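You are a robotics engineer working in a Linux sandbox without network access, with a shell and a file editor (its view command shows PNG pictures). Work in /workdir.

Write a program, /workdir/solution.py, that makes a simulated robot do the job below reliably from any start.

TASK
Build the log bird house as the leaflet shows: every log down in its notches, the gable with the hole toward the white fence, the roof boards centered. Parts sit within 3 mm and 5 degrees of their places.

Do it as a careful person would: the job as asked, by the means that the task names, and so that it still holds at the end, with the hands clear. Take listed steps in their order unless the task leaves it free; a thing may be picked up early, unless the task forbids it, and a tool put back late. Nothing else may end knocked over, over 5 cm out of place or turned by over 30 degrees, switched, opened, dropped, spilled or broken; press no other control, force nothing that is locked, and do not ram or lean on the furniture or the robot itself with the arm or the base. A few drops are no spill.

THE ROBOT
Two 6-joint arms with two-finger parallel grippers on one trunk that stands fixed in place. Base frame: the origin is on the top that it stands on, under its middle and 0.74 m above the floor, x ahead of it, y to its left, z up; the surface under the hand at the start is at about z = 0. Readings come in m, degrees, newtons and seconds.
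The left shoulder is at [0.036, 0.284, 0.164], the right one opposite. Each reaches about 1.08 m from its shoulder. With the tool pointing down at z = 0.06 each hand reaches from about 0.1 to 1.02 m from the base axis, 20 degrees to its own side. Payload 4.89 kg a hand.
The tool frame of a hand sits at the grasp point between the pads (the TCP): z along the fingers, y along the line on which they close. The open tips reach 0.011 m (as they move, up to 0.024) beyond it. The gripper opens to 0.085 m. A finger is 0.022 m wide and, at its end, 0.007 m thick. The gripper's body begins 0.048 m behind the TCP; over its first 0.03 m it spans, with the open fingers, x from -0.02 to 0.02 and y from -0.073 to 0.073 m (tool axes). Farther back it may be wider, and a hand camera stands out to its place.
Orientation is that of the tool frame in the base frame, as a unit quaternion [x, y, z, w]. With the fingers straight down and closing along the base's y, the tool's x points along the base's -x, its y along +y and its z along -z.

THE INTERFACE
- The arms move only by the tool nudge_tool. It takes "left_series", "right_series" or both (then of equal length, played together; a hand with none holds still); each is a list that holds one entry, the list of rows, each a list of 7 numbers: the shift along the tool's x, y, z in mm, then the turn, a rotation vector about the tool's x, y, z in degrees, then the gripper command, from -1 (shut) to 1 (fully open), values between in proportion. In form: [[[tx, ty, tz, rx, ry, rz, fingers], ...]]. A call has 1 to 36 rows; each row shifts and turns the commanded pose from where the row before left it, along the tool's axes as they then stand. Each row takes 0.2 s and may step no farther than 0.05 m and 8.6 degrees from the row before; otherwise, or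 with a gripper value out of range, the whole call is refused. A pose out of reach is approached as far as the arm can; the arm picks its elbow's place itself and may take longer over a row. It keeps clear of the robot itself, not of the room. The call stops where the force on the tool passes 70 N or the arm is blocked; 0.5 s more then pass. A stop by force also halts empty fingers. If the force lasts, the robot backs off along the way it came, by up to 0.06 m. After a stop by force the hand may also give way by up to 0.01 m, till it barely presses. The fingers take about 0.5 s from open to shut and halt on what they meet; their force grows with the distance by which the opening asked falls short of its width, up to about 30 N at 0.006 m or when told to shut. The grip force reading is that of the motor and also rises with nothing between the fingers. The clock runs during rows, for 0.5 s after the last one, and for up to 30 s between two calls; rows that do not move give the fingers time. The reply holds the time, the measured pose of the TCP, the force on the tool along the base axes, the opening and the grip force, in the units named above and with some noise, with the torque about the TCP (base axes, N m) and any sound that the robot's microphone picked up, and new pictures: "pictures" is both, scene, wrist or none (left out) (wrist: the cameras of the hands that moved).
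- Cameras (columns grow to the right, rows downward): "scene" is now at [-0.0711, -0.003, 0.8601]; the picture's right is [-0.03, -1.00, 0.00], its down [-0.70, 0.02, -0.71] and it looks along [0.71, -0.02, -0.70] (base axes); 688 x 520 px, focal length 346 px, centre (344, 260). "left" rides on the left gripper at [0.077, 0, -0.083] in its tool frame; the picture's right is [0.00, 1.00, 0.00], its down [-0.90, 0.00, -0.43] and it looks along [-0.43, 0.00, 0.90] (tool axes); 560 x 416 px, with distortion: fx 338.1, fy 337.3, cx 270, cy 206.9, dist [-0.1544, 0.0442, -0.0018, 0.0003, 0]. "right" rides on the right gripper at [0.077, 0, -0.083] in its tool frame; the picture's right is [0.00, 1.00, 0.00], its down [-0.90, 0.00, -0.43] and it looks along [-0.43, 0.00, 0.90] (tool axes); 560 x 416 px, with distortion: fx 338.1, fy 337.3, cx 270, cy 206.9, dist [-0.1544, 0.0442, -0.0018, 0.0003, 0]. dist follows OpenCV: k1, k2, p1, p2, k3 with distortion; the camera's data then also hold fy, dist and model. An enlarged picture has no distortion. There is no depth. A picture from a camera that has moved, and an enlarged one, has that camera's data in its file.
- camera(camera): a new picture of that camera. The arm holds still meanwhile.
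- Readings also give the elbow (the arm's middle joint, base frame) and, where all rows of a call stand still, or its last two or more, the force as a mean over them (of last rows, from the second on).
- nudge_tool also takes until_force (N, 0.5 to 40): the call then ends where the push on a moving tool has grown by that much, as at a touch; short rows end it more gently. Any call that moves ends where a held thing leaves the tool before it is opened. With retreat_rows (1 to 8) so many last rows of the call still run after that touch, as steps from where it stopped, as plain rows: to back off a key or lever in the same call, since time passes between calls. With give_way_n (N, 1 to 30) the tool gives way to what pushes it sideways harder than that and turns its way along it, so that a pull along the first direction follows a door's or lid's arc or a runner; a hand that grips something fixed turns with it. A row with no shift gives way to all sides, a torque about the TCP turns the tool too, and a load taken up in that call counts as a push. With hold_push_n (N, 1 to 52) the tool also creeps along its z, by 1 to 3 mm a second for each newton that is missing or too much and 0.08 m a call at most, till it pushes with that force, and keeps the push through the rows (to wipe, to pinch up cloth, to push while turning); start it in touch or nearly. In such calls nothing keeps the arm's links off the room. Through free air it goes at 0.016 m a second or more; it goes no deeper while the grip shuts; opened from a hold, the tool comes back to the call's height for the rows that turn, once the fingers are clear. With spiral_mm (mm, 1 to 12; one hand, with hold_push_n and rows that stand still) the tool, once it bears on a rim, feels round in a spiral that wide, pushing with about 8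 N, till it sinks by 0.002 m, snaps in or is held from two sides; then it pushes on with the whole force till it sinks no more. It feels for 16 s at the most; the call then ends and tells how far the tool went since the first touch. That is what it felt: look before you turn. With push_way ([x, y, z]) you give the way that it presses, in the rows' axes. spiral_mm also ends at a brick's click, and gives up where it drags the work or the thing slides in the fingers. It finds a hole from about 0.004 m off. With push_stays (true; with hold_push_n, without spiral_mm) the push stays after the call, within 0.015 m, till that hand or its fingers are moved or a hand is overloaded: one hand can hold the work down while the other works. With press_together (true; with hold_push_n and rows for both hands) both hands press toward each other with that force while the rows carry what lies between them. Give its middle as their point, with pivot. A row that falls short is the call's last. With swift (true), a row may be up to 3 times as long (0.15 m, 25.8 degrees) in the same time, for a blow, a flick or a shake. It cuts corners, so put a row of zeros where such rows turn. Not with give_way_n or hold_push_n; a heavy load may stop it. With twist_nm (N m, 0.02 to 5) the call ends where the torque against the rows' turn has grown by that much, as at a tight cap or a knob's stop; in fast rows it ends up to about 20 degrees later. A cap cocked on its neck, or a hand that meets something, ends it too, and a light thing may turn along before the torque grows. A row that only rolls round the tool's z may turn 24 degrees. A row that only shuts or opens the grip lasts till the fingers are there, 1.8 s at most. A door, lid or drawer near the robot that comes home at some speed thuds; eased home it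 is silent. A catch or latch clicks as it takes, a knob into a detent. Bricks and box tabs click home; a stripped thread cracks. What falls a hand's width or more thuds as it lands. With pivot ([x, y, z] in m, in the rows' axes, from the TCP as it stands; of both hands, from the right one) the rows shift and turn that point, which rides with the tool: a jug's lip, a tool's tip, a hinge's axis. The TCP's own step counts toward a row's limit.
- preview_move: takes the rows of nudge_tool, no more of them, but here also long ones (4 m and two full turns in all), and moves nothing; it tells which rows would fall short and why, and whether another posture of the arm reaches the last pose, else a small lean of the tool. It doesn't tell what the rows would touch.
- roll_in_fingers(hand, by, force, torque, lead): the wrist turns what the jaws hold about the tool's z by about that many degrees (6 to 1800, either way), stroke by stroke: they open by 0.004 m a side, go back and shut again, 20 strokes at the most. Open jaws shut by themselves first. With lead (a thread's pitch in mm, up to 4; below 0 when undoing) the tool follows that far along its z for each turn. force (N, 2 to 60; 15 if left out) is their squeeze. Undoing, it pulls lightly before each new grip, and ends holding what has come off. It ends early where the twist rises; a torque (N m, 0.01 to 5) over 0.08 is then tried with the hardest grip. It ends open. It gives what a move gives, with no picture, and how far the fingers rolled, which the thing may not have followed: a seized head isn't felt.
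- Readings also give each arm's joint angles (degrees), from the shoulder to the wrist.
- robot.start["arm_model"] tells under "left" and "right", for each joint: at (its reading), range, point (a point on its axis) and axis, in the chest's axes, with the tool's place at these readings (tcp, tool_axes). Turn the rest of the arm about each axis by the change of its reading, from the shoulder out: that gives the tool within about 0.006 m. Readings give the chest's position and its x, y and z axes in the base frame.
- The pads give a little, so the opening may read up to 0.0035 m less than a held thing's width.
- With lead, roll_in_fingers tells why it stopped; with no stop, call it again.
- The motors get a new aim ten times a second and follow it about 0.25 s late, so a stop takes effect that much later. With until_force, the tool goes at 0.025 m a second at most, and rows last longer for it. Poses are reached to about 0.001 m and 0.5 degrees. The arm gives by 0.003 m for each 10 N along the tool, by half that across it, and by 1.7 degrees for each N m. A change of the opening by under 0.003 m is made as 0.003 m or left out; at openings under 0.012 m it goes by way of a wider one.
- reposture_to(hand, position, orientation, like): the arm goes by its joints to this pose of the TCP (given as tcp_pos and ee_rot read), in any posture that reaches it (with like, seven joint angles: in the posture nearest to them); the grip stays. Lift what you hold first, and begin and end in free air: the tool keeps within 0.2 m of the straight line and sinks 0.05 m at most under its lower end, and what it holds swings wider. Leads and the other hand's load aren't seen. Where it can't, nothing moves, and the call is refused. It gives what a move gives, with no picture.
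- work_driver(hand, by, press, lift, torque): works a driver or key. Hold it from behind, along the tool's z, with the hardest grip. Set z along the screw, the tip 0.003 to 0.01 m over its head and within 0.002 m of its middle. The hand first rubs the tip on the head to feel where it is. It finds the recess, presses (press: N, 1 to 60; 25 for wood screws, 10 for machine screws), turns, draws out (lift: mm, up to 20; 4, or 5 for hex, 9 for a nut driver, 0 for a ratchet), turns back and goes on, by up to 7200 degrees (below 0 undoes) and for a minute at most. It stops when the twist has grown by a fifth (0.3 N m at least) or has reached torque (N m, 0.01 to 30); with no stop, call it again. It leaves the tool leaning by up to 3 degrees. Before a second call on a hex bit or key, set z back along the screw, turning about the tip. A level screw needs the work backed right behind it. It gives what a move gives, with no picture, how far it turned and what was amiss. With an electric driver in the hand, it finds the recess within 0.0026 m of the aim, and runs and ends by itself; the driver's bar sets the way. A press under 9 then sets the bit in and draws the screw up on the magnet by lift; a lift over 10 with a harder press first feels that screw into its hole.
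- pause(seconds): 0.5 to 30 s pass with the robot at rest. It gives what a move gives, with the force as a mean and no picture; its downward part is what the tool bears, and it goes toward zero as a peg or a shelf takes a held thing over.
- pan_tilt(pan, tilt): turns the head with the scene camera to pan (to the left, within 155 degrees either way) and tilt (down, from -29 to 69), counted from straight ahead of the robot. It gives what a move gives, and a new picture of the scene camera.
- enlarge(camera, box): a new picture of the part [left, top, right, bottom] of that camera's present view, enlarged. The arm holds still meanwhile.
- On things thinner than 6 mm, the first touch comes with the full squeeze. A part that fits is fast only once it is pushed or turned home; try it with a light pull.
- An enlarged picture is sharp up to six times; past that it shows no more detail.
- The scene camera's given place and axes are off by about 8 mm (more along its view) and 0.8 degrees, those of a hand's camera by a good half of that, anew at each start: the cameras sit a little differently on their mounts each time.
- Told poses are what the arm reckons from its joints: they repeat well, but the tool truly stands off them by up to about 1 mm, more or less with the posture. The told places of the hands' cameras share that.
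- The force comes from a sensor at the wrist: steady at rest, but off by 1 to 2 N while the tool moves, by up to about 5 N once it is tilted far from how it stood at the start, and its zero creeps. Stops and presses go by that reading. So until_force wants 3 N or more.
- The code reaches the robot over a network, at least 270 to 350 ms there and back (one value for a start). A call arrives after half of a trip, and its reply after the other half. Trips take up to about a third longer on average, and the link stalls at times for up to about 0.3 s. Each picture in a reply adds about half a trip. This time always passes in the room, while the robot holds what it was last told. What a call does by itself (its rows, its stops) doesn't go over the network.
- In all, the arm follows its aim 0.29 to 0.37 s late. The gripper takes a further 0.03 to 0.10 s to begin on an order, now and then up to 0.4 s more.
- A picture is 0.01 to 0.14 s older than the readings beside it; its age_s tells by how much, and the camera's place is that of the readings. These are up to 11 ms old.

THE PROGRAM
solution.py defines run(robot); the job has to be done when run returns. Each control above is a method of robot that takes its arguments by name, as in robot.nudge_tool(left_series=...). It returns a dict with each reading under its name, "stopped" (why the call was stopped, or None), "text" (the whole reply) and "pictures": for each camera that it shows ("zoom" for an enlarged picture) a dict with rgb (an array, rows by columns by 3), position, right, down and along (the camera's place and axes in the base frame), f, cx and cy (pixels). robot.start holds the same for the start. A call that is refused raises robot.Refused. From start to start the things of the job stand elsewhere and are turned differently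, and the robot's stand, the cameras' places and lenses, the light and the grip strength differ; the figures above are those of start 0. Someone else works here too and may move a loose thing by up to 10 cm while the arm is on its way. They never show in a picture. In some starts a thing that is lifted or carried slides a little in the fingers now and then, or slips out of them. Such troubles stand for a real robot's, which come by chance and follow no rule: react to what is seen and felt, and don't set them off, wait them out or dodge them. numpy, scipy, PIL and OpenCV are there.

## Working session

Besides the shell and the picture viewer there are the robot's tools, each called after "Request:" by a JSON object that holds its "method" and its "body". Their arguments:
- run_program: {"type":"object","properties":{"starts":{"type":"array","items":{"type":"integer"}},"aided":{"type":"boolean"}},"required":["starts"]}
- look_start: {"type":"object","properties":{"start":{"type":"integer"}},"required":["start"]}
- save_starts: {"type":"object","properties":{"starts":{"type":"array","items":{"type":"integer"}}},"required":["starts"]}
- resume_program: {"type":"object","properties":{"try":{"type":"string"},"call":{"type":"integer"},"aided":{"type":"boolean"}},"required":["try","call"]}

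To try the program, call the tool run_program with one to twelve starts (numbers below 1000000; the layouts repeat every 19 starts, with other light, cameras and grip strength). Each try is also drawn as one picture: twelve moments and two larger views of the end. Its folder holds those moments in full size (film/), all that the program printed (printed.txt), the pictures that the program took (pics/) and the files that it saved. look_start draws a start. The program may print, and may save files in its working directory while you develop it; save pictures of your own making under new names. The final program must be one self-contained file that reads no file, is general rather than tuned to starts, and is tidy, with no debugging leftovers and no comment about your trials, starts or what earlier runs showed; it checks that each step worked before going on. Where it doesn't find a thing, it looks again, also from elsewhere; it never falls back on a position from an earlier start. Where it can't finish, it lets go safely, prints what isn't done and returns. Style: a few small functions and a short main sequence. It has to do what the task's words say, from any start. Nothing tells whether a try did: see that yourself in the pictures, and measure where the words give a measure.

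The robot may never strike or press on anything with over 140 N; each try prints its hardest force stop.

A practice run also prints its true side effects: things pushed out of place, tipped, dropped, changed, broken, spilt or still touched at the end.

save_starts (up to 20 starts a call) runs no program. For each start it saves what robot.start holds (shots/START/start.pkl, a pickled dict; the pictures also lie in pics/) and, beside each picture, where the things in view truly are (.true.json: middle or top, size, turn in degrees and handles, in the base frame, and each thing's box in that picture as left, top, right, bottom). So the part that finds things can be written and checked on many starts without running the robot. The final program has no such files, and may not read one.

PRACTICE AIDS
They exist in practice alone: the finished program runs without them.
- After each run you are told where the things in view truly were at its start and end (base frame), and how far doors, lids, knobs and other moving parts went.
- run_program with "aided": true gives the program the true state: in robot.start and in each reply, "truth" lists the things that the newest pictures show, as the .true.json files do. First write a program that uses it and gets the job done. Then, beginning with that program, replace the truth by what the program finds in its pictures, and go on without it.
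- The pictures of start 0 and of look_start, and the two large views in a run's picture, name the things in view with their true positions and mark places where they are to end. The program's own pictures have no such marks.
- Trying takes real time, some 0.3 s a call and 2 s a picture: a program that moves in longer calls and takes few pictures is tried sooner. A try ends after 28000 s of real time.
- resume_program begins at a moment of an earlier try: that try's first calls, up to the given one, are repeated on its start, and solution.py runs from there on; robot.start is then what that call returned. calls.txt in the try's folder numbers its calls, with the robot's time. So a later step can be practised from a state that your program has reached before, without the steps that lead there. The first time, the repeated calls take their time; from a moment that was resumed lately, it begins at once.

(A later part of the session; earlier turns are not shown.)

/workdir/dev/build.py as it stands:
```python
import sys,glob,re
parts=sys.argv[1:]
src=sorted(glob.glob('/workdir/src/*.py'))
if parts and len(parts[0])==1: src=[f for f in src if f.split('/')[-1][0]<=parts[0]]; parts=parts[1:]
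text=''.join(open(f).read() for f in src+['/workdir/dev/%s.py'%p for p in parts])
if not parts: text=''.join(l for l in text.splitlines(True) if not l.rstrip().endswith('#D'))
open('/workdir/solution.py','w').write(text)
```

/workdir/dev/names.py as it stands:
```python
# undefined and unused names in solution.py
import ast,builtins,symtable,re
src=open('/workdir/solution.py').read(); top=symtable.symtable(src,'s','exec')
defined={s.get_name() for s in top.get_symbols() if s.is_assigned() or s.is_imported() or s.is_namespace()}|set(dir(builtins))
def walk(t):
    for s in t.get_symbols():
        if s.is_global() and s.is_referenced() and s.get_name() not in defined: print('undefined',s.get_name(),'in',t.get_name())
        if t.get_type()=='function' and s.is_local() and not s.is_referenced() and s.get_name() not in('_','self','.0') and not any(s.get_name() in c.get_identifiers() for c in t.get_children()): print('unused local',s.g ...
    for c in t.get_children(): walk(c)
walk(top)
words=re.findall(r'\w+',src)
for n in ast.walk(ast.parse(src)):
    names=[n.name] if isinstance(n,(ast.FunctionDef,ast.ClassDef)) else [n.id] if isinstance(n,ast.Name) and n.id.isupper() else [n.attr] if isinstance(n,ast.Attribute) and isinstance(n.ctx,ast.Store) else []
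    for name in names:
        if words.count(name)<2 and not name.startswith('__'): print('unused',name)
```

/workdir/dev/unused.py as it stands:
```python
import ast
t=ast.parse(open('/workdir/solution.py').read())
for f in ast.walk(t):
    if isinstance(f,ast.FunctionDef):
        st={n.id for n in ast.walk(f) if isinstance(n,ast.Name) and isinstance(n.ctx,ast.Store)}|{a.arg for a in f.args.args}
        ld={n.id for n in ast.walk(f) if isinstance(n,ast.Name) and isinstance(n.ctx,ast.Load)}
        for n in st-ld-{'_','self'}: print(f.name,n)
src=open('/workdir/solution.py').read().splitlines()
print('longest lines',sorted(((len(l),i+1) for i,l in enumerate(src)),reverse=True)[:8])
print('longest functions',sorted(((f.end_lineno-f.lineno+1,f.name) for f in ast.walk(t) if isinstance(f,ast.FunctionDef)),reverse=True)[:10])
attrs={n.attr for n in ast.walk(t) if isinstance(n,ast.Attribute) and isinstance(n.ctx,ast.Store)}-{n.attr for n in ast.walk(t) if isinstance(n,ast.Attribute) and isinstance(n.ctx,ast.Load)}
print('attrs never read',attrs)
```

```bash
cd /workdir; python3 dev/build.py; python3 dev/unused.py; python3 dev/names.py | grep -v "unused local"; wc -l solution.py; grep -n "#D\|print(" solution.py; cp -r src dev/src_v13; cp solution.py dev/final_v13.py; diff dev/final_v12.py solution.py; awk 'length>150' solution.py | wc -l
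```

```text
longest lines [(150, 1347), (149, 746), (148, 1422), (148, 1160), (146, 1065), (143, 1070), (141, 783), (141, 638)]
longest functions [(30, 'find_loose'), (29, 'put'), (25, 'choose_spot'), (25, 'choose_drag'), (24, 'fill'), (24, 'carry_stand'), (23, 'resting_poses'), (23, 'links'), (22, 'view_of'), (21, 'choose_grasp')]
attrs never read set()
unused run
1811 solution.py
1783:            print(f'Looking again: {trouble}.')
1809:            print(f'Stopped: {trouble}.')
1811:    print('Not done: ' + ', '.join(missing) + '.' if missing else 'The bird house is built.')
728c728
<     """A loose part. A perched one may lie on other things; hole tells for a gable whether it is the one with the hole."""
---
>     """A loose part. A perched one may lie on other things. For a gable, sign sums up what the views tell of a hole."""
732c732
<         self.hole, self.ring, self.penalty, self.tried = None, None, 0, []
---
>         self.hole, self.sign, self.penalty, self.tried = None, 0, 0, []
830c830
<     """How surely colours are those of bare wood and of green paint, from -1 to 1."""
---
>     """How surely colours are those of bare wood and of green paint, from -1 to 1. Pale wood may be overexposed."""
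832c832,833
<     return {'wood': ((r - b - 0.02) / 0.12).clip(-1, 1), 'green': ((g - (r + b) / 2 - 0.15) / 0.08).clip(-1, 1)}
---
>     least = np.where(rgb[..., 0] > 245, 0.5, -1)
>     return {'wood': ((r - b - 0.02) / 0.12).clip(least, 1), 'green': ((g - (r + b) / 2 - 0.15) / 0.08).clip(-1, 1)}
949,951c950,953
< def ring_contrast(view, gable):
<     """How clearly a view shows the rim of a hole on a gable's face."""
<     face = np.sign(apply(inv(gable), view.pose[:3, 3])[1])
---
> def hole_sign(view, gable, others):
>     """How surely a view shows the rim of a hole on a gable's face, from -1 to 1; zero if it doesn't show the face well."""
>     fit = Fit([view], [(GABLE, shift())], gable, (6, 6, 1, 1, 0.5, 3), others)
>     facing = unit(apply(inv(fit.pose), view.pose[:3, 3]) - 0.03 * UP)[1]
953,955c955,961
<     rings = np.array([[(r * np.cos(a), 10 * face, 27.6 + r * np.sin(a)) for a in around] for r in (9, 15)]) * MM
<     inner, outer = np.log(view.colours(view.project(apply(gable, rings))) + 15)
<     return np.median(np.linalg.norm(inner - outer, axis=1))
---
>     rings = [[(r * np.cos(a), 10 * np.sign(facing), 27.6 + r * np.sin(a)) for a in around] for r in (9, 15)]
>     rings = apply(fit.pose, np.array(rings) * MM)
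>     inner, outer = np.log(view.colours(view.project(rings)) + 15)
>     contrast = np.median(np.linalg.norm(inner - outer, axis=1))
>     if fit.match < 0.5 or abs(facing) < 0.35 or view.shows(rings, others).mean() < 0.8:
>         return 0
>     return np.log2(contrast / 0.27).clip(-1, 1)
1221c1227
<                     part.ring, part.penalty, part.tried = twin.ring, twin.penalty, twin.tried
---
>                     part.sign, part.penalty, part.tried = twin.sign, twin.penalty, twin.tried
1242,1251c1248,1254
<     def ring_of(self, gable):
<         """How clearly a gable's face shows the rim of a hole."""
<         middle = apply(gable.pose, np.array([0, 0, 0.03]))
<         for arm in (self.nearer(middle), self.other(self.nearer(middle))):
<             across = gable.pose[:3, 1] * np.sign(gable.pose[:3, 1] @ (middle - arm.rest[:3, 3]))
<             for view in self.view_of(arm, middle, 0.22, toward=across - 0.9 * UP):
<                 fit = Fit([view], [(GABLE, shift())], gable.pose, (6, 6, 1, 1, 0.5, 3), self.bodies([gable]))
<                 if fit.match > 0.5:
<                     return ring_contrast(view, fit.pose)
<         raise Trouble('the face of a gable cannot be seen')
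---
>     def look_for_hole(self, gable, hand, face):
>         """Looks with the nearer hand (0) or the other (1) at the face of a gable that is turned toward it (1) or away (-1)."""
>         middle = apply(gable.pose, 0.03 * UP)
>         arm = self.other(self.nearer(middle)) if hand else self.nearer(middle)
>         across = gable.pose[:3, 1] * face * np.sign(gable.pose[:3, 1] @ (middle - arm.rest[:3, 3]))
>         for view in self.view_of(arm, middle, 0.22, toward=across - 0.9 * UP):
>             gable.sign += hole_sign(view, gable.pose, self.bodies([gable]))
1253a1257
>         """Works out which gable has the hole; while there is doubt, it looks from more sides."""
1256,1257c1260,1268
<         for gable in gables if len(wanted) > 1 else ():
<             gable.ring = gable.ring or self.ring_of(gable)
---
> 
>         def lead(gable):
>             return gable.sign - max([other.sign for other in gables if other is not gable], default=0)
> 
>         for hand, face, gable in itertools.product((0, 1), (1, -1), gables):
>             if len(wanted) > 1 and abs(lead(gable)) < 1.2:
>                 self.look_for_hole(gable, hand, face)
>         if len(wanted) > 1 and any(abs(lead(gable)) < 0.4 for gable in gables):
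>             raise Trouble('the gables cannot be told apart')
1259c1270
<             gable.hole = wanted[0] if len(wanted) == 1 else gable.ring > max([other.ring for other in gables if other is not gable] or [0.25])
---
>             gable.hole = lead(gable) > 0 if len(wanted) > 1 else wanted[0]
1334a1346
> SAFE_X = 0.92  # what drops nearer than this stays on the table
1402c1414
<         free = rooms.min() > min(3 * MM, rooms[0] - MM) and rooms[-1] > 3 * MM and way[0] < max(5 * MM, 0.92 - part.pose[0, 3])
---
>         free = rooms.min() > min(3 * MM, rooms[0] - MM) and rooms[-1] > 3 * MM and way[0] < max(5 * MM, SAFE_X - part.pose[0, 3])
1480c1492
<     grid = itertools.product(np.arange(0.62, 0.92, 0.03), np.arange(-0.56, 0.45, 0.04), range(0, 360, 30))
---
>     grid = itertools.product(np.arange(0.62, SAFE_X, 0.03), np.arange(-0.56, 0.45, 0.04), range(0, 360, 30))
1566a1579,1588
> def way_inward(bench, arm):
>     """Stops that lift a part just off the table, draw it in from the far edge and raise it; none if it lies safely or there is no room."""
>     beyond = arm.part.pose[0, 3] - SAFE_X
>     for low, share in itertools.product((0.01, 0.032), (1, 0.6)) if beyond > 0.01 else ():
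>         stops = [shift(-pull * share * beyond, 0, rise) @ arm.pose for pull, rise in ((0, low), (1, low), (1, TAKE_RISE))]
>         if arm.room(np.array(between(*stops[:2], 0.005) + between(*stops[1:], 0.005)), bench.boxes(arm)).min() > 0:
>             return stops
>     return []
> 
> 
1576c1598
<     arm.follow(shift(z=TAKE_RISE) @ arm.pose if part.perched else part.pose @ above, pace=0.5)
---
>     arm.follow(*[shift(z=TAKE_RISE) @ arm.pose] if part.perched else way_inward(bench, arm) or [part.pose @ above], pace=0.5)
0
```

Request:
{"method": "run_program", "body": {"starts": [7614,7617,7618,7605,7608,7610,7606,7613,7604,7612,7603,7611]}}

```text
start 7614: the program ran to its end; ended at 1636 s after 588 calls; force stops 0; side effects: none; picture: runs/030_start7614/film.png
truly, at the start (base frame, m): bird house floor middle [0.833, 0.03, 0.022], turned 90.0 degrees; short log middle [0.662, -0.01, 0.011], turned 88.0 degrees; short log middle [0.722, -0.154, 0.011], turned -31.0 degrees; short log middle [0.612, -0.072, 0.011], turned -96.0 degrees; short log middle [0.642, -0.259, 0.011], turned 175.0 degrees; short log middle [0.668, -0.32, 0.011], turned -171.0 degrees; short log middle [0.622, -0.449, 0.011], turned -79.0 degrees; long log middle [0.897, -0.111, 0.011], turned -1.0 degrees; long log middle [0.933, -0.179, 0.011], turned -178.0 degrees; long log middle [0.921, -0.244, 0.011], turned 171.0 degrees; long log middle [0.997, 0.053, 0.011], turned -103.0 degrees; long log middle [0.847, -0.391, 0.011], turned -167.0 degrees; long log middle [0.992, -0.436, 0.011], turned 97.0 degrees; long log middle [0.91, 0.17, 0.011], turned -179.0 degrees; entrance gable middle [0.773, 0.348, 0.03], turned 89.0 degrees; plain gable middle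 [0.657, 0.221, 0.03], turned -148.0 degrees
truly, at the end (base frame, m): bird house floor middle [0.832, 0.03, 0.022], turned 90.0 degrees; short log middle [0.755, 0.03, 0.033], turned 90.0 degrees; short log middle [0.875, 0.03, 0.033], turned -90.0 degrees; short log middle [0.755, 0.03, 0.055], turned -90.0 degrees; short log middle [0.875, 0.03, 0.055], turned 90.0 degrees; short log middle [0.874, 0.03, 0.077], turned 90.0 degrees; short log middle [0.754, 0.03, 0.077], turned 90.0 degrees; long log middle [0.815, -0.015, 0.044], turned 0.0 degrees; long log middle [0.814, 0.075, 0.088], turned 180.0 degrees; long log middle [0.815, -0.015, 0.088], turned 180.0 degrees; long log middle [0.815, -0.015, 0.066], turned -180.0 degrees; long log middle [0.815, 0.075, 0.066], turned -180.0 degrees; long log middle [0.814, 0.03, 0.146], turned 0.0 degrees; long log middle [0.815, 0.075, 0.044], turned -180.0 degrees; entrance gable middle [0.875, 0.03, 0.118], turned 90.0 degrees; plain gable middle [0.754, 0.03, 0.118], turned -90.0 degrees
The bird house is built.

start 7617: the program ran to its end; ended at 1384 s after 521 calls; force stops 0; side effects: none; picture: runs/030_start7617/film.png
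truly, at the start (base frame, m): bird house floor middle [0.833, 0.03, 0.022], turned 90.0 degrees; short log middle [0.69, -0.109, 0.011], turned 173.0 degrees; short log middle [0.676, -0.164, 0.011], turned -179.0 degrees; short log middle [0.711, -0.211, 0.011], turned -172.0 degrees; short log middle [0.608, -0.286, 0.011], turned -22.0 degrees; short log middle [0.776, -0.493, 0.011], turned -145.0 degrees; short log middle [0.602, -0.413, 0.011], turned 52.0 degrees; long log middle [0.929, -0.114, 0.011], turned -178.0 degrees; long log middle [0.929, -0.164, 0.011], turned -180.0 degrees; long log middle [0.933, -0.224, 0.011], turned -177.0 degrees; long log middle [0.881, -0.272, 0.011], turned 175.0 degrees; long log middle [0.908, -0.336, 0.011], turned 177.0 degrees; long log middle [0.895, -0.381, 0.011], turned 179.0 degrees; long log middle [0.868, 0.164, 0.011], turned -171.0 degrees; entrance gable middle [0.747, 0.374, 0.03], turned -160.0 degrees; plain gable middle [0.632, 0.139, 0.03], turned 61.0 degrees
truly, at the end (base frame, m): bird house floor middle [0.833, 0.03, 0.022], turned 90.0 degrees; short log middle [0.875, 0.03, 0.033], turned -90.0 degrees; short log middle [0.875, 0.03, 0.055], turned 90.0 degrees; short log middle [0.755, 0.03, 0.055], turned -90.0 degrees; short log middle [0.876, 0.03, 0.077], turned 90.0 degrees; short log middle [0.755, 0.03, 0.033], turned 90.0 degrees; short log middle [0.756, 0.03, 0.077], turned 90.0 degrees; long log middle [0.815, 0.075, 0.044], turned -180.0 degrees; long log middle [0.816, 0.075, 0.088], turned 180.0 degrees; long log middle [0.816, 0.03, 0.146], turned -180.0 degrees; long log middle [0.816, 0.076, 0.066], turned 0.0 degrees; long log middle [0.816, -0.015, 0.088], turned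 180.0 degrees; long log middle [0.816, -0.014, 0.066], turned -180.0 degrees; long log middle [0.816, -0.015, 0.044], turned -180.0 degrees; entrance gable middle [0.876, 0.03, 0.118], turned -90.0 degrees; plain gable middle [0.756, 0.03, 0.118], turned 90.0 degrees
Looking again: the left hand missed its part.
The bird house is built.

start 7618: the program ran to its end; ended at 1843 s after 636 calls; force stops 0; side effects: none; picture: runs/030_start7618/film.png
truly, at the start (base frame, m): bird house floor middle [0.901, 0.04, 0.022], turned 92.0 degrees; short log middle [0.712, -0.14, 0.011], turned -176.0 degrees; short log middle [0.673, -0.017, 0.011], turned -166.0 degrees; short log middle [0.717, -0.21, 0.011], turned 176.0 degrees; short log middle [0.695, -0.28, 0.011], turned -178.0 degrees; short log middle [0.692, -0.326, 0.011], turned -179.0 degrees; short log middle [0.684, -0.433, 0.011], turned 168.0 degrees; long log middle [0.902, -0.098, 0.011], turned -179.0 degrees; long log middle [0.918, -0.194, 0.011], turned -171.0 degrees; long log middle [0.871, -0.429, 0.011], turned 172.0 degrees; long log middle [0.925, -0.262, 0.011], turned 180.0 degrees; long log middle [0.92, -0.335, 0.011], turned -175.0 degrees; long log middle [0.902, -0.379, 0.011], turned 180.0 degrees; long log middle [0.889, 0.175, 0.011], turned 177.0 degrees; entrance gable middle [0.622, 0.348, 0.03], turned -167.0 degrees; plain gable middle [0.717, 0.148, 0.03], turned 69.0 degrees
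truly, at the end (base frame, m): bird house floor middle [0.901, 0.04, 0.022], turned 92.0 degrees; short log middle [0.823, 0.037, 0.055], turned 92.0 degrees; short log middle [0.943, 0.041, 0.033], turned -88.0 degrees; short log middle [0.943, 0.041, 0.055], turned 92.0 degrees; short log middle [0.943, 0.042, 0.077], turned 92.0 degrees; short log middle [0.823, 0.037, 0.077], turned 93.0 degrees; short log middle [0.823, 0.037, 0.033], turned 92.0 degrees; long log middle [0.885, -0.006, 0.044], turned -178.0 degrees; long log middle [0.882, 0.084, 0.066], turned -178.0 degrees; long log middle [0.885, -0.006, 0.066], turned 2.0 degrees; long log middle [0.886, -0.005, 0.088], turned -178.0 degrees; long log middle [0.881, 0.085, 0.088], turned -178.0 degrees; long log middle [0.883, 0.04, 0.146], turned -178.0 degrees; long log middle [0.881, 0.084, 0.044], turned -178.0 degrees; entrance gable middle [0.943, 0.042, 0.118], turned -87.0 degrees; plain gable middle [0.824, 0.038, 0.118], turned 94.0 degrees
Looking again: the part slipped out of the right hand.
Looking again: the part slipped out of the right hand.
The bird house is built.

start 7605: the program ran to its end; ended at 1527 s after 536 calls; force stops 0; side effects: none; picture: runs/030_start7605/film.png
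truly, at the start (base frame, m): bird house floor middle [0.833, 0.03, 0.022], turned 90.0 degrees; short log middle [0.63, 0.196, 0.011], turned -79.0 degrees; short log middle [0.647, -0.04, 0.011], turned -57.0 degrees; short log middle [0.654, -0.198, 0.011], turned -115.0 degrees; short log middle [0.664, -0.478, 0.011], turned -174.0 degrees; short log middle [0.71, -0.337, 0.011], turned 177.0 degrees; short log middle [0.715, -0.38, 0.011], turned 179.0 degrees; long log middle [0.83, -0.171, 0.011], turned -178.0 degrees; long log middle [0.993, -0.065, 0.011], turned -102.0 degrees; long log middle [0.923, -0.227, 0.011], turned 178.0 degrees; long log middle [0.898, -0.3, 0.011], turned 178.0 degrees; long log middle [0.825, -0.48, 0.011], turned 131.0 degrees; long log middle [0.966, -0.445, 0.011], turned 65.0 degrees; long log middle [0.914, 0.17, 0.011], turned 177.0 degrees; entrance gable middle [0.757, 0.256, 0.03], turned 73.0 degrees; plain gable middle [0.693, 0.258, 0.03], turned 87.0 degrees
truly, at the end (base frame, m): bird house floor middle [0.833, 0.03, 0.022], turned 90.0 degrees; short log middle [0.876, 0.03, 0.077], turned -90.0 degrees; short log middle [0.875, 0.031, 0.033], turned 90.0 degrees; short log middle [0.756, 0.031, 0.077], turned -90.0 degrees; short log middle [0.755, 0.03, 0.033], turned -90.0 degrees; short log middle [0.756, 0.031, 0.055], turned -89.0 degrees; short log middle [0.876, 0.03, 0.055], turned 91.0 degrees; long log middle [0.816, -0.015, 0.088], turned 180.0 degrees; long log middle [0.815, 0.075, 0.044], turned -180.0 degrees; long log middle [0.816, 0.03, 0.146], turned 0.0 degrees; long log middle [0.816, 0.075, 0.088], turned 180.0 degrees; long log middle [0.816, -0.014, 0.066], turned 180.0 degrees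; long log middle [0.816, 0.075, 0.066], turned 0.0 degrees; long log middle [0.816, -0.015, 0.044], turned -180.0 degrees; entrance gable middle [0.876, 0.03, 0.118], turned 90.0 degrees; plain gable middle [0.756, 0.03, 0.118], turned -90.0 degrees
Looking again: the left hand missed its part.
The bird house is built.

start 7608: the program ran to its end; ended at 1482 s after 525 calls; force stops 0; side effects: none; picture: runs/030_start7608/film.png
truly, at the start (base frame, m): bird house floor middle [0.812, 0.097, 0.022], turned 97.0 degrees; short log middle [0.62, 0.096, 0.011], turned -74.0 degrees; short log middle [0.737, -0.041, 0.011], turned -179.0 degrees; short log middle [0.79, -0.122, 0.011], turned -172.0 degrees; short log middle [0.725, -0.199, 0.011], turned 174.0 degrees; short log middle [0.661, -0.296, 0.011], turned 164.0 degrees; short log middle [0.711, -0.421, 0.011], turned 77.0 degrees; long log middle [0.921, -0.049, 0.011], turned 169.0 degrees; long log middle [0.602, -0.143, 0.011], turned 84.0 degrees; long log middle [0.906, -0.18, 0.011], turned -180.0 degrees; long log middle [0.907, -0.237, 0.011], turned 180.0 degrees; long log middle [0.905, -0.294, 0.011], turned 180.0 degrees; long log middle [0.872, -0.37, 0.011], turned 26.0 degrees; long log middle [1.009, 0.13, 0.011], turned 90.0 degrees; entrance gable middle [0.729, 0.322, 0.03], turned -120.0 degrees; plain gable middle [0.705, 0.474, 0.03], turned 20.0 degrees
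truly, at the end (base frame, m): bird house floor middle [0.812, 0.097, 0.022], turned 97.0 degrees; short log middle [0.855, 0.102, 0.033], turned 97.0 degrees; short log middle [0.735, 0.088, 0.033], turned 97.0 degrees; short log middle [0.735, 0.087, 0.077], turned -83.0 degrees; short log middle [0.855, 0.102, 0.055], turned 97.0 degrees; short log middle [0.854, 0.102, 0.077], turned 97.0 degrees; short log middle [0.736, 0.087, 0.055], turned -83.0 degrees; long log middle [0.789, 0.139, 0.066], turned -173.0 degrees; long log middle [0.79, 0.139, 0.044], turned 7.0 degrees; long log middle [0.801, 0.05, 0.066], turned -173.0 degrees; long log middle [0.8, 0.05, 0.088], turned -174.0 degrees; long log middle [0.796, 0.094, 0.146], turned 7.0 degrees; long log middle [0.79, 0.139, 0.088], turned -174.0 degrees; long log middle [0.801, 0.05, 0.044], turned -173.0 degrees; entrance gable middle [0.855, 0.101, 0.118], turned 97.0 degrees; plain gable middle [0.735, 0.087, 0.118], turned 97.0 degrees
Looking again: the part slipped out of the left hand.
Looking again: the part slipped out of the left hand.
The bird house is built.

start 7610: the program ran to its end; ended at 1206 s after 449 calls; force stops 0; side effects: none; picture: runs/030_start7610/film.png
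truly, at the start (base frame, m): bird house floor middle [0.718, -0.076, 0.022], turned 85.0 degrees; short log middle [0.728, -0.217, 0.011], turned 170.0 degrees; short log middle [0.702, -0.269, 0.011], turned 177.0 degrees; short log middle [0.715, -0.321, 0.011], turned 179.0 degrees; short log middle [0.718, -0.361, 0.011], turned 178.0 degrees; short log middle [0.598, -0.396, 0.011], turned -91.0 degrees; long log middle [0.996, -0.12, 0.011], turned -111.0 degrees; long log middle [0.903, -0.279, 0.011], turned 179.0 degrees; long log middle [0.907, -0.328, 0.011], turned -5.0 degrees; long log middle [0.918, -0.374, 0.011], turned -178.0 degrees; long log middle [0.865, -0.421, 0.011], turned 1.0 degrees; long log middle [0.897, -0.01, 0.011], turned -107.0 degrees; entrance gable middle [0.638, 0.14, 0.03], turned 120.0 degrees; plain gable middle [0.656, 0.299, 0.03], turned -142.0 degrees; green roof board middle [0.934, 0.126, 0.005], turned 89.0 degrees; green roof board middle [0.916, 0.198, 0.005], turned 99.0 degrees
truly, at the end (base frame, m): bird house floor middle [0.718, -0.076, 0.022], turned 85.0 degrees; short log middle [0.64, -0.07, 0.033], turned -94.0 degrees; short log middle [0.76, -0.079, 0.055], turned -94.0 degrees; short log middle [0.641, -0.07, 0.077], turned -94.0 degrees; short log middle [0.76, -0.079, 0.077], turned -94.0 degrees; short log middle [0.64, -0.07, 0.055], turned 85.0 degrees; short log middle [0.76, -0.079, 0.033], turned -95.0 degrees; long log middle [0.7, -0.073, 0.146], turned 176.0 degrees; long log middle [0.697, -0.119, 0.044], turned 175.0 degrees; long log middle [0.703, -0.029, 0.066], turned -4.0 degrees; long log middle [0.704, -0.03, 0.088], turned 176.0 degrees; long log middle [0.697, -0.12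, 0.066], turned -4.0 degrees; long log middle [0.698, -0.119, 0.088], turned -4.0 degrees; long log middle [0.704, -0.029, 0.044], turned -4.0 degrees; entrance gable middle [0.76, -0.078, 0.118], turned -94.0 degrees; plain gable middle [0.641, -0.069, 0.118], turned -94.0 degrees
The bird house is built.

start 7606: the program ran to its end; ended at 1185 s after 454 calls; force stops 0; side effects: none; picture: runs/030_start7606/film.png
truly, at the start (base frame, m): bird house floor middle [0.792, 0.009, 0.022], turned -88.0 degrees; short log middle [0.682, -0.116, 0.011], turned 176.0 degrees; short log middle [0.698, -0.179, 0.011], turned -180.0 degrees; short log middle [0.715, -0.232, 0.011], turned 179.0 degrees; short log middle [0.828, -0.28, 0.011], turned 7.0 degrees; short log middle [0.557, -0.238, 0.011], turned 98.0 degrees; short log middle [0.947, -0.508, 0.011], turned -140.0 degrees; long log middle [0.91, -0.118, 0.011], turned -179.0 degrees; long log middle [0.91, -0.168, 0.011], turned 179.0 degrees; long log middle [0.773, -0.425, 0.011], turned 101.0 degrees; long log middle [0.933, -0.215, 0.011], turned -5.0 degrees; long log middle [0.91, -0.327, 0.011], turned -179.0 degrees; long log middle [0.91, -0.38, 0.011], turned 179.0 degrees; long log middle [0.897, 0.16, 0.011], turned -168.0 degrees; entrance gable middle [0.608, 0.091, 0.03], turned -73.0 degrees; plain gable middle [0.659, 0.25, 0.03], turned 155.0 degrees
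truly, at the end (base frame, m): bird house floor middle [0.792, 0.009, 0.022], turned -88.0 degrees; short log middle [0.75, 0.008, 0.033], turned 92.0 degrees; short log middle [0.87, 0.011, 0.055], turned 91.0 degrees; short log middle [0.87, 0.011, 0.033], turned 91.0 degrees; short log middle [0.75, 0.008, 0.077], turned -89.0 degrees; short log middle [0.75, 0.008, 0.055], turned 92.0 degrees; short log middle [0.87, 0.011, 0.077], turned -88.0 degrees; long log middle [0.809, 0.054, 0.044], turned -178.0 degrees; long log middle [0.809, 0.054, 0.066], turned -179.0 degrees; long log middle [0.811, -0.036, 0.088], turned -179.0 degrees; long log middle [0.81, 0.009, 0.146], turned 2.0 degrees; long log middle [0.809, 0.054, 0.088], turned -178.0 degrees; long log middle [0.812, -0.036, 0.066], turned -178.0 degrees; long log middle [0.811, -0.036, 0.044], turned -178.0 degrees; entrance gable middle [0.75, 0.008, 0.118], turned -89.0 degrees; plain gable middle [0.87, 0.011, 0.118], turned -89.0 degrees
Looking again: the part slipped out of the right hand.
The bird house is built.

start 7613: the program ran to its end; ended at 1400 s after 504 calls; force stops 0; side effects: none; picture: runs/030_start7613/film.png
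truly, at the start (base frame, m): bird house floor middle [0.825, 0.013, 0.022], turned 92.0 degrees; short log middle [0.702, -0.119, 0.011], turned 178.0 degrees; short log middle [0.727, -0.303, 0.011], turned 25.0 degrees; short log middle [0.715, -0.221, 0.011], turned 179.0 degrees; short log middle [0.843, -0.45, 0.011], turned -19.0 degrees; short log middle [0.57, -0.271, 0.011], turned -104.0 degrees; short log middle [0.561, -0.401, 0.011], turned 178.0 degrees; long log middle [0.921, -0.12, 0.011], turned 174.0 degrees; long log middle [0.912, -0.167, 0.011], turned 179.0 degrees; long log middle [0.899, -0.223, 0.011], turned 176.0 degrees; long log middle [0.908, -0.281, 0.011], turned 179.0 degrees; long log middle [0.927, -0.33, 0.011], turned -180.0 degrees; long log middle [0.868, -0.378, 0.011], turned -178.0 degrees; long log middle [0.658, 0.033, 0.011], turned -94.0 degrees; entrance gable middle [0.637, 0.322, 0.03], turned -81.0 degrees; plain gable middle [0.896, 0.235, 0.03], turned 1.0 degrees
truly, at the end (base frame, m): bird house floor middle [0.825, 0.013, 0.022], turned 92.0 degrees; short log middle [0.748, 0.011, 0.033], turned -88.0 degrees; short log middle [0.868, 0.014, 0.033], turned -88.0 degrees; short log middle [0.867, 0.014, 0.055], turned 92.0 degrees; short log middle [0.748, 0.011, 0.077], turned 92.0 degrees; short log middle [0.747, 0.011, 0.055], turned -88.0 degrees; short log middle [0.868, 0.014, 0.077], turned 91.0 degrees; long log middle [0.809, -0.033, 0.044], turned 2.0 degrees; long log middle [0.806, 0.057, 0.066], turned 2.0 degrees; long log middle [0.809, -0.033, 0.088], turned -178.0 degrees; long log middle [0.806, 0.057, 0.088], turned 2.0 degrees; long log middle [0.808, 0.013, 0.146], turned -178.0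 degrees; long log middle [0.809, -0.032, 0.066], turned -178.0 degrees; long log middle [0.806, 0.057, 0.044], turned 2.0 degrees; entrance gable middle [0.868, 0.015, 0.118], turned -88.0 degrees; plain gable middle [0.748, 0.011, 0.118], turned -88.0 degrees
Looking again: the right hand missed its part.
Looking again: the right arm did not get through (stopped in row 6 (right hand): the held thing left the tool; the commanded pose is now the measured one).
The bird house is built.

start 7604: the program ran to its end; ended at 1445 s after 523 calls; force stops 0; side effects: none; picture: runs/030_start7604/film.png
truly, at the start (base frame, m): bird house floor middle [0.854, -0.03, 0.022], turned 89.0 degrees; short log middle [0.703, -0.153, 0.011], turned 180.0 degrees; short log middle [0.689, -0.2, 0.011], turned 175.0 degrees; short log middle [0.689, -0.262, 0.011], turned 0.0 degrees; short log middle [0.656, -0.333, 0.011], turned 6.0 degrees; short log middle [0.873, -0.554, 0.011], turned -166.0 degrees; short log middle [0.685, -0.533, 0.011], turned 99.0 degrees; long log middle [0.913, -0.168, 0.011], turned -178.0 degrees; long log middle [0.906, -0.223, 0.011], turned 178.0 degrees; long log middle [0.895, -0.272, 0.011], turned -174.0 degrees; long log middle [0.892, -0.327, 0.011], turned -175.0 degrees; long log middle [0.863, -0.386, 0.011], turned 177.0 degrees; long log middle [0.903, -0.467, 0.011], turned -171.0 degrees; long log middle [0.663, -0.025, 0.011], turned 118.0 degrees; entrance gable middle [0.769, 0.199, 0.03], turned 85.0 degrees; plain gable middle [0.688, 0.169, 0.03], turned -115.0 degrees
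truly, at the end (base frame, m): bird house floor middle [0.854, -0.03, 0.022], turned 89.0 degrees; short log middle [0.897, -0.031, 0.033], turned 88.0 degrees; short log middle [0.897, -0.031, 0.077], turned 89.0 degrees; short log middle [0.777, -0.028, 0.055], turned 89.0 degrees; short log middle [0.776, -0.028, 0.033], turned -91.0 degrees; short log middle [0.777, -0.028, 0.077], turned -91.0 degrees; short log middle [0.897, -0.031, 0.055], turned -92.0 degrees; long log middle [0.838, 0.016, 0.044], turned -1.0 degrees; long log middle [0.838, -0.029, 0.146], turned 178.0 degrees; long log middle [0.836, -0.074, 0.066], turned 179.0 degrees; long log middle [0.838, 0.016, 0.066], turned -2.0 degrees; long log middle [0.836, -0.074, 0.088], turned 179.0 degrees; long log middle [0.838, 0.016, 0.088], turned -1.0 degrees; long log middle [0.835, -0.074, 0.044], turned 179.0 degrees; entrance gable middle [0.898, -0.031, 0.118], turned 88.0 degrees; plain gable middle [0.778, -0.028, 0.118], turned 88.0 degrees
Looking again: the part slipped out of the right hand.
The bird house is built.

start 7612: the program ran to its end; ended at 1331 s after 477 calls; force stops 0; side effects: none; picture: runs/030_start7612/film.png
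truly, at the start (base frame, m): bird house floor middle [0.802, 0.004, 0.022], turned 89.0 degrees; short log middle [0.699, -0.124, 0.011], turned -174.0 degrees; short log middle [0.691, -0.176, 0.011], turned 179.0 degrees; short log middle [0.667, -0.225, 0.011], turned 175.0 degrees; short log middle [0.709, -0.285, 0.011], turned 180.0 degrees; short log middle [0.715, -0.327, 0.011], turned -179.0 degrees; short log middle [0.622, -0.424, 0.011], turned 121.0 degrees; long log middle [0.93, -0.222, 0.011], turned 174.0 degrees; long log middle [0.956, 0.025, 0.011], turned 90.0 degrees; long log middle [0.911, -0.136, 0.011], turned 173.0 degrees; long log middle [0.898, -0.28, 0.011], turned 179.0 degrees; long log middle [0.896, -0.332, 0.011], turned -176.0 degrees; long log middle [0.874, -0.476, 0.011], turned 163.0 degrees; long log middle [0.615, 0.068, 0.011], turned 75.0 degrees; entrance gable middle [0.75, 0.213, 0.03], turned 102.0 degrees; plain gable middle [0.63, 0.272, 0.03], turned -75.0 degrees
truly, at the end (base frame, m): bird house floor middle [0.802, 0.004, 0.022], turned 89.0 degrees; short log middle [0.724, 0.006, 0.033], turned 89.0 degrees; short log middle [0.724, 0.006, 0.055], turned -91.0 degrees; short log middle [0.845, 0.004, 0.055], turned 89.0 degrees; short log middle [0.844, 0.004, 0.077], turned 89.0 degrees; short log middle [0.724, 0.006, 0.077], turned -91.0 degrees; short log middle [0.845, 0.004, 0.033], turned 89.0 degrees; long log middle [0.784, 0.005, 0.146], turned 179.0 degrees; long log middle [0.786, 0.05, 0.044], turned 179.0 degrees; long log middle [0.785, 0.05, 0.066], turned 179.0 degrees; long log middle [0.783, -0.04, 0.088], turned 179.0 degrees; long log middle [0.784, -0.04, 0.066], turned 179.0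 degrees; long log middle [0.785, 0.05, 0.088], turned 179.0 degrees; long log middle [0.783, -0.04, 0.044], turned -1.0 degrees; entrance gable middle [0.844, 0.003, 0.118], turned 89.0 degrees; plain gable middle [0.724, 0.005, 0.118], turned 89.0 degrees
The bird house is built.

start 7603: the program ran to its end; ended at 1374 s after 508 calls; force stops 0; side effects: none; picture: runs/030_start7603/film.png
truly, at the start (base frame, m): bird house floor middle [0.837, 0.049, 0.022], turned 92.0 degrees; short log middle [0.636, -0.12, 0.011], turned 62.0 degrees; short log middle [0.633, 0.042, 0.011], turned 50.0 degrees; short log middle [0.645, -0.233, 0.011], turned 178.0 degrees; short log middle [0.696, -0.284, 0.011], turned 175.0 degrees; short log middle [0.684, -0.354, 0.011], turned -5.0 degrees; short log middle [0.588, -0.427, 0.011], turned -23.0 degrees; long log middle [0.874, -0.126, 0.011], turned -2.0 degrees; long log middle [0.836, -0.17, 0.011], turned 179.0 degrees; long log middle [0.912, -0.226, 0.011], turned -178.0 degrees; long log middle [0.923, -0.281, 0.011], turned -176.0 degrees; long log middle [0.905, -0.33, 0.011], turned -180.0 degrees; long log middle [0.883, -0.448, 0.011], turned -123.0 degrees; long log middle [0.865, 0.289, 0.011], turned 6.0 degrees; entrance gable middle [0.609, 0.264, 0.03], turned 95.0 degrees; plain gable middle [0.681, 0.277, 0.03], turned 73.0 degrees
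truly, at the end (base frame, m): bird house floor middle [0.837, 0.049, 0.022], turned 92.0 degrees; short log middle [0.759, 0.046, 0.033], turned 91.0 degrees; short log middle [0.879, 0.05, 0.033], turned -88.0 degrees; short log middle [0.879, 0.051, 0.055], turned 92.0 degrees; short log middle [0.879, 0.051, 0.077], turned 92.0 degrees; short log middle [0.759, 0.047, 0.055], turned -88.0 degrees; short log middle [0.76, 0.047, 0.077], turned 92.0 degrees; long log middle [0.818, 0.093, 0.044], turned 2.0 degrees; long log middle [0.821, 0.004, 0.066], turned -178.0 degrees; long log middle [0.819, 0.049, 0.146], turned -179.0 degrees; long log middle [0.818, 0.093, 0.088], turned -178.0 degrees; long log middle [0.821, 0.004, 0.088], turned -179.0 degrees; long log middle [0.818, 0.094, 0.066], turned -178.0 degrees; long log middle [0.82, 0.003, 0.044], turned 2.0 degrees; entrance gable middle [0.879, 0.05, 0.118], turned 91.0 degrees; plain gable middle [0.759, 0.047, 0.118], turned 91.0 degrees
The bird house is built.

start 7611: the program ran to its end; ended at 2592 s after 814 calls; force stops 0; side effects: none; picture: runs/030_start7611/film.png
truly, at the start (base frame, m): bird house floor middle [0.827, -0.093, 0.022], turned 92.0 degrees; short log middle [0.688, -0.215, 0.011], turned -177.0 degrees; short log middle [0.732, -0.28, 0.011], turned -179.0 degrees; short log middle [0.645, -0.056, 0.011], turned 81.0 degrees; short log middle [0.651, -0.354, 0.011], turned 167.0 degrees; short log middle [0.774, -0.547, 0.011], turned -67.0 degrees; long log middle [0.929, -0.222, 0.011], turned -175.0 degrees; long log middle [0.925, -0.269, 0.011], turned 179.0 degrees; long log middle [0.879, -0.326, 0.011], turned 179.0 degrees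; long log middle [0.911, -0.385, 0.011], turned -179.0 degrees; long log middle [0.91, -0.427, 0.011], turned -179.0 degrees; long log middle [0.919, -0.57, 0.011], turned -145.0 degrees; long log middle [0.907, 0.131, 0.011], turned 4.0 degrees; entrance gable middle [0.767, 0.171, 0.03], turned 89.0 degrees; plain gable middle [0.631, 0.127, 0.03], turned 122.0 degrees; green roof board middle [1.003, -0.089, 0.005], turned 9.0 degrees
truly, at the end (base frame, m): bird house floor middle [0.827, -0.093, 0.022], turned 92.0 degrees; short log middle [0.75, -0.095, 0.033], turned -88.0 degrees; short log middle [0.751, -0.095, 0.077], turned -89.0 degrees; short log middle [0.87, -0.092, 0.033], turned 92.0 degrees; short log middle [0.87, -0.092, 0.077], turned -89.0 degrees; short log middle [0.75, -0.095, 0.055], turned -88.0 degrees; short log middle [0.87, -0.092, 0.055], turned -88.0 degrees; long log middle [0.809, -0.048, 0.044], turned -179.0 degrees; long log middle [0.812, -0.139, 0.044], turned -179.0 degrees; long log middle [0.809, -0.049, 0.066], turned -178.0 degrees; long log middle [0.812, -0.139, 0.066], turned -178.0 degrees; long log middle [0.809, -0.048, 0.088], turned -179.0 degrees; long log middle [0.812, -0.138, 0.088], turned 1.0 degrees; long log middle [0.81, -0.093, 0.146], turned 2.0 degrees; entrance gable middle [0.871, -0.092, 0.118], turned 92.0 degrees; plain gable middle [0.751, -0.094, 0.118], turned -88.0 degrees
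Looking again: the part slipped out of the right hand.
Looking again: the right hand missed its part.
Looking again: the left arm did not get through (stopped in row 11 (left hand): the held thing left the tool; the commanded pose is now the measured one).
The bird house is built.
```

```bash
cd /workdir; cat dev/chk.py; head -2 v/t029.txt
cat > v/t030.txt <<'EOF'
7614: 832 30 90; s 755 30 33 90; s 875 30 33 -90; s 755 30 55 -90; s 875 30 55 90; s 874 30 77 90; s 754 30 77 90; l 815 -15 44 0; l 814 75 88 180; l 815 -15 88 180; l 815 -15 66 -180; l 815 75 66 -180; l 814 30 146 0; l 815 75 44 -180; E 875 30 118 90; P 754 30 118 -90
7617: 833 30 90; s 875 30 33 -90; s 875 30 55 90; s 755 30 55 -90; s 876 30 77 90; s 755 30 33 90; s 756 30 77 90; l 815 75 44 -180; l 816 75 88 180; l 816 30 146 -180; l 816 76 66 0; l 816 -15 88 180; l 816 -14 66 -180; l 816 -15 44 -180; E 876 30 118 -90; P 756 30 118 90
7618: 901 40 92; s 823 37 55 92; s 943 41 33 -88; s 943 41 55 92; s 943 42 77 92; s 823 37 77 93; s 823 37 33 92; l 885 -6 44 -178; l 882 84 66 -178; l 885 -6 66 2; l 886 -5 88 -178; l 881 85 88 -178; l 883 40 146 -178; l 881 84 44 -178; E 943 42 118 -87; P 824 38 118 94
7605: 833 30 90; s 876 30 77 -90; s 875 31 33 90; s 756 31 77 -90; s 755 30 33 -90; s 756 31 55 -89; s 876 30 55 91; l 816 -15 88 180; l 815 75 44 -180; l 816 30 146 0; l 816 75 88 180; l 816 -14 66 180; l 816 75 66 0; l 816 -15 44 -180; E 876 30 118 90; P 756 30 118 -90
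7608: 812 97 97; s 855 102 33 97; s 735 88 33 97; s 735 87 77 -83; s 855 102 55 97; s 854 102 77 97; s 736 87 55 -83; l 789 139 66 -173; l 790 139 44 7; l 801 50 66 -173; l 800 50 88 -174; l 796 94 146 7; l 790 139 88 -174; l 801 50 44 -173; E 855 101 118 97; P 735 87 118 97
7610: 718 -76 85; s 640 -70 33 -94; s 760 -79 55 -94; s 641 -70 77 -94; s 760 -79 77 -94; s 640 -70 55 85; s 760 -79 33 -95; l 700 -73 146 176; l 697 -119 44 175; l 703 -29 66 -4; l 704 -30 88 176; l 697 -120 66 -4; l 698 -119 88 -4; l 704 -29 44 -4; E 760 -78 118 -94; P 641 -69 118 -94
7606: 792 9 -88; s 750 8 33 92; s 870 11 55 91; s 870 11 33 91; s 750 8 77 -89; s 750 8 55 92; s 870 11 77 -88; l 809 54 44 -178; l 809 54 66 -179; l 811 -36 88 -179; l 810 9 146 2; l 809 54 88 -178; l 812 -36 66 -178; l 811 -36 44 -178; E 750 8 118 -89; P 870 11 118 -89
7613: 825 13 92; s 748 11 33 -88; s 868 14 33 -88; s 867 14 55 92; s 748 11 77 92; s 747 11 55 -88; s 868 14 77 91; l 809 -33 44 2; l 806 57 66 2; l 809 -33 88 -178; l 806 57 88 2; l 808 13 146 -178; l 809 -32 66 -178; l 806 57 44 2; E 868 15 118 -88; P 748 11 118 -88
7604: 854 -30 89; s 897 -31 33 88; s 897 -31 77 89; s 777 -28 55 89; s 776 -28 33 -91; s 777 -28 77 -91; s 897 -31 55 -92; l 838 16 44 -1; l 838 -29 146 178; l 836 -74 66 179; l 838 16 66 -2; l 836 -74 88 179; l 838 16 88 -1; l 835 -74 44 179; E 898 -31 118 88; P 778 -28 118 88
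7612: 802 4 89; s 724 6 33 89; s 724 6 55 -91; s 845 4 55 89; s 844 4 77 89; s 724 6 77 -91; s 845 4 33 89; l 784 5 146 179; l 786 50 44 179; l 785 50 66 179; l 783 -40 88 179; l 784 -40 66 179; l 785 50 88 179; l 783 -40 44 -1; E 844 3 118 89; P 724 5 118 89
7603: 837 49 92; s 759 46 33 91; s 879 50 33 -88; s 879 51 55 92; s 879 51 77 92; s 759 47 55 -88; s 760 47 77 92; l 818 93 44 2; l 821 4 66 -178; l 819 49 146 -179; l 818 93 88 -178; l 821 4 88 -179; l 818 94 66 -178; l 820 3 44 2; E 879 50 118 91; P 759 47 118 91
7611: 827 -93 92; s 750 -95 33 -88; s 751 -95 77 -89; s 870 -92 33 92; s 870 -92 77 -89; s 750 -95 55 -88; s 870 -92 55 -88; l 809 -48 44 -179; l 812 -139 44 -179; l 809 -49 66 -178; l 812 -139 66 -178; l 809 -48 88 -179; l 812 -138 88 1; l 810 -93 146 2; E 871 -92 118 92; P 751 -94 118 -88
EOF
python3 dev/chk.py v/t030.txt; cmp solution.py dev/final_v13.py && echo "solution = v13"
```

```text
# true end places (typed from a reply): start: floor x y yaw | kind x y z yaw ...
import sys,numpy as np
P={'s':[(x,0,z,90) for x in(60,-60) for z in(33,55,77)],'l':[(0,y,z,0) for y in(45,-45) for z in(44,66,88)]+[(0,0,146,0)],'E':[(60,0,118.5,90)],'P':[(-60,0,118.5,90)],
   'b':[(0,s*y,z,90) for s in(1,-1) for y,z in((61.7,116.1),(31.8,139.5))]}
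for line in open(sys.argv[1]):
    n,rest=line.split(':'); items=[i.split() for i in rest.split(';')]; fx,fy,yaw=map(float,items[0]); a=np.radians(yaw-90); R=np.array([[np.cos(a),-np.sin(a)],[np.sin(a),np.cos(a)]])
    used=set(); worst=(0,0)
    for k,*v in items[1:]:
        x,y,z,t=map(float,v); q=np.r_[R.T@[x-fx,y-fy]+(17.5,0),z]; d=[np.linalg.norm(q-p[:3]) for p in P[k]]; i=int(np.argmin(d)); used.add((k,i))
        worst=max(worst[0],d[i]),max(worst[1],abs((t-(yaw-90)-P[k][i][3]+90)%180-90))
    print(n,len(items)-1,'listed, in',len(used),'places; worst %.1f mm %.0f deg; unlisted'%worst,[(k,P[k][i][:3]) for k in 'slEP' for i in range(len(P[k])) if (k,i) not in used])
5712: 802 4 89; s 725 6 33 89; s 725 6 55 -91; s 845 4 55 89; s 725 6 77 -91; s 845 4 77 89; s 845 4 33 89; l 786 50 88 179; l 786 50 44 179; l 786 50 66 179; l 784 -40 88 179; l 785 -40 66 179; l 786 5 146 179; l 784 -40 44 -1; E 845 4 118 89; P 725 6 118 89
5713: 825 13 92; s 748 11 33 -88; s 868 14 77 -88; s 868 15 33 92; s 867 15 55 -88; s 747 10 55 -88; s 748 11 77 -88; l 809 -33 44 2; l 809 -32 66 -178; l 806 58 66 -178; l 806 58 88 2; l 808 13 146 -178; l 809 -32 88 -178; l 806 58 44 -178; E 868 14 118 -88; P 747 11 118 -88
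7614 15 listed, in 15 places; worst 0.7 mm 0 deg; unlisted []
7617 15 listed, in 15 places; worst 1.1 mm 0 deg; unlisted []
7618 15 listed, in 15 places; worst 1.1 mm 2 deg; unlisted []
7605 15 listed, in 15 places; worst 1.1 mm 1 deg; unlisted []
7608 15 listed, in 15 places; worst 1.6 mm 1 deg; unlisted []
7610 15 listed, in 15 places; worst 1.8 mm 1 deg; unlisted []
7606 15 listed, in 15 places; worst 1.2 mm 1 deg; unlisted []
7613 15 listed, in 15 places; worst 1.0 mm 1 deg; unlisted []
7604 15 listed, in 15 places; worst 1.7 mm 1 deg; unlisted []
7612 15 listed, in 15 places; worst 1.0 mm 0 deg; unlisted []
7603 15 listed, in 15 places; worst 1.2 mm 1 deg; unlisted []
7611 15 listed, in 15 places; worst 2.3 mm 1 deg; unlisted []
solution = v13
```

```bash
cd /workdir; python3 dev/roof.py $(ls runs | grep ^030_)
```

```text
030_start7603 3 [62. 71. 76.] 0.89 [ 0.1 -0.6 -0.3] 1.1 | 0.91 [-0.3  0.2 -0.1] 0.2 | 0.65 [ 0.5 -0.4  0.2] 0.5 | 0.58 [-0.5  0.5 -0.8] 0.6
030_start7604 3 [70. 74. 78.] 0.91 [ 0.6 -0.4 -0.1] 1.3 | 0.91 [ 0.2  0.  -0.1] 0.2 | 0.74 [-0.5 -0.6 -1. ] 1.1 | 0.68 [ 1.   0.3 -0.1] 1.3
030_start7605 3 [65. 76. 77.] 0.84 [ 0.2 -0.   0.1] 0.8 | 0.90 [-0.2  0.3 -0.1] 0.1 | 0.76 [ 1.3 -0.3  0.3] 1.2 | 0.61 [ 0.1  0.6 -0.4] 0.6
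030_start7606 3 [77. 79. 80.] 0.93 [-0.3  0.5  0.1] 0.3 | 0.90 [-0.1 -0.   0.1] 1.0 | 0.69 [0.6 0.8 0.4] 1.6 | 0.65 [ 0.4  0.3 -0. ] 1.2
030_start7608 3 [74. 73. 74.] 0.91 [-0.4  0.2  0.1] 0.5 | 0.87 [ 0.  -0.3 -0.3] 0.5 | 0.65 [-0.7  0.2 -0.4] 1.0 | 0.62 [-0.2 -0.4 -0.2] 0.6
030_start7610 3 [70. 77. 86.] 0.91 [ 0.8  0.  -0.1] 0.4 | 0.93 [-0.5  0.4  0.2] 0.1 | 0.67 [ 0.2 -0.   0.2] 1.7 | 0.75 [-0.1  0.7 -0.2] 0.9
030_start7611 3 [76. 69. 71.] 0.85 [-0.1  0.  -0.3] 0.6 | 0.93 [0.5 0.5 0.8] 0.6 | 0.65 [ 0.   0.1 -0.1] 1.6 | 0.69 [0.7 0.5 0.5] 0.8
030_start7612 3 [66. 73. 76.] 0.85 [-0.7 -0.4  0. ] 0.7 | 0.91 [-0.1  0.1 -0.2] 0.2 | 0.67 [ 0.3 -0.2  0.4] 0.9 | 0.61 [ 0.3  0.6 -0.3] 0.9
030_start7613 3 [72. 72. 76.] 0.89 [-0.6 -0.2 -0.2] 0.6 | 0.92 [-0.4  0.2  0. ] 0.1 | 0.71 [-1.1 -0.   0.2] 1.6 | 0.64 [ 0.4  0.7 -0. ] 1.2
030_start7614 3 [71. 78. 75.] 0.89 [ 0.5 -0.1 -0.1] 0.5 | 0.93 [-0.1  0.1  0.3] 0.5 | 0.67 [1.4 0.  0.1] 1.3 | 0.70 [0.1 0.4 0.2] 0.9
030_start7617 3 [70. 76. 76.] 0.87 [-0.2 -0.  -0. ] 0.5 | 0.90 [-0.3  0.1 -0.1] 0.5 | 0.61 [0.9 0.1 0.4] 1.6 | 0.65 [ 0.   0.6 -0.6] 0.2
030_start7618 3 [71. 74. 73.] 0.92 [-0.9 -0.2 -0.1] 0.7 | 0.88 [-0.6 -0.2 -0. ] 0.3 | 0.72 [-0.3 -0.   0.1] 1.5 | 0.73 [-0.8  0.9  1.3] 3.5
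```

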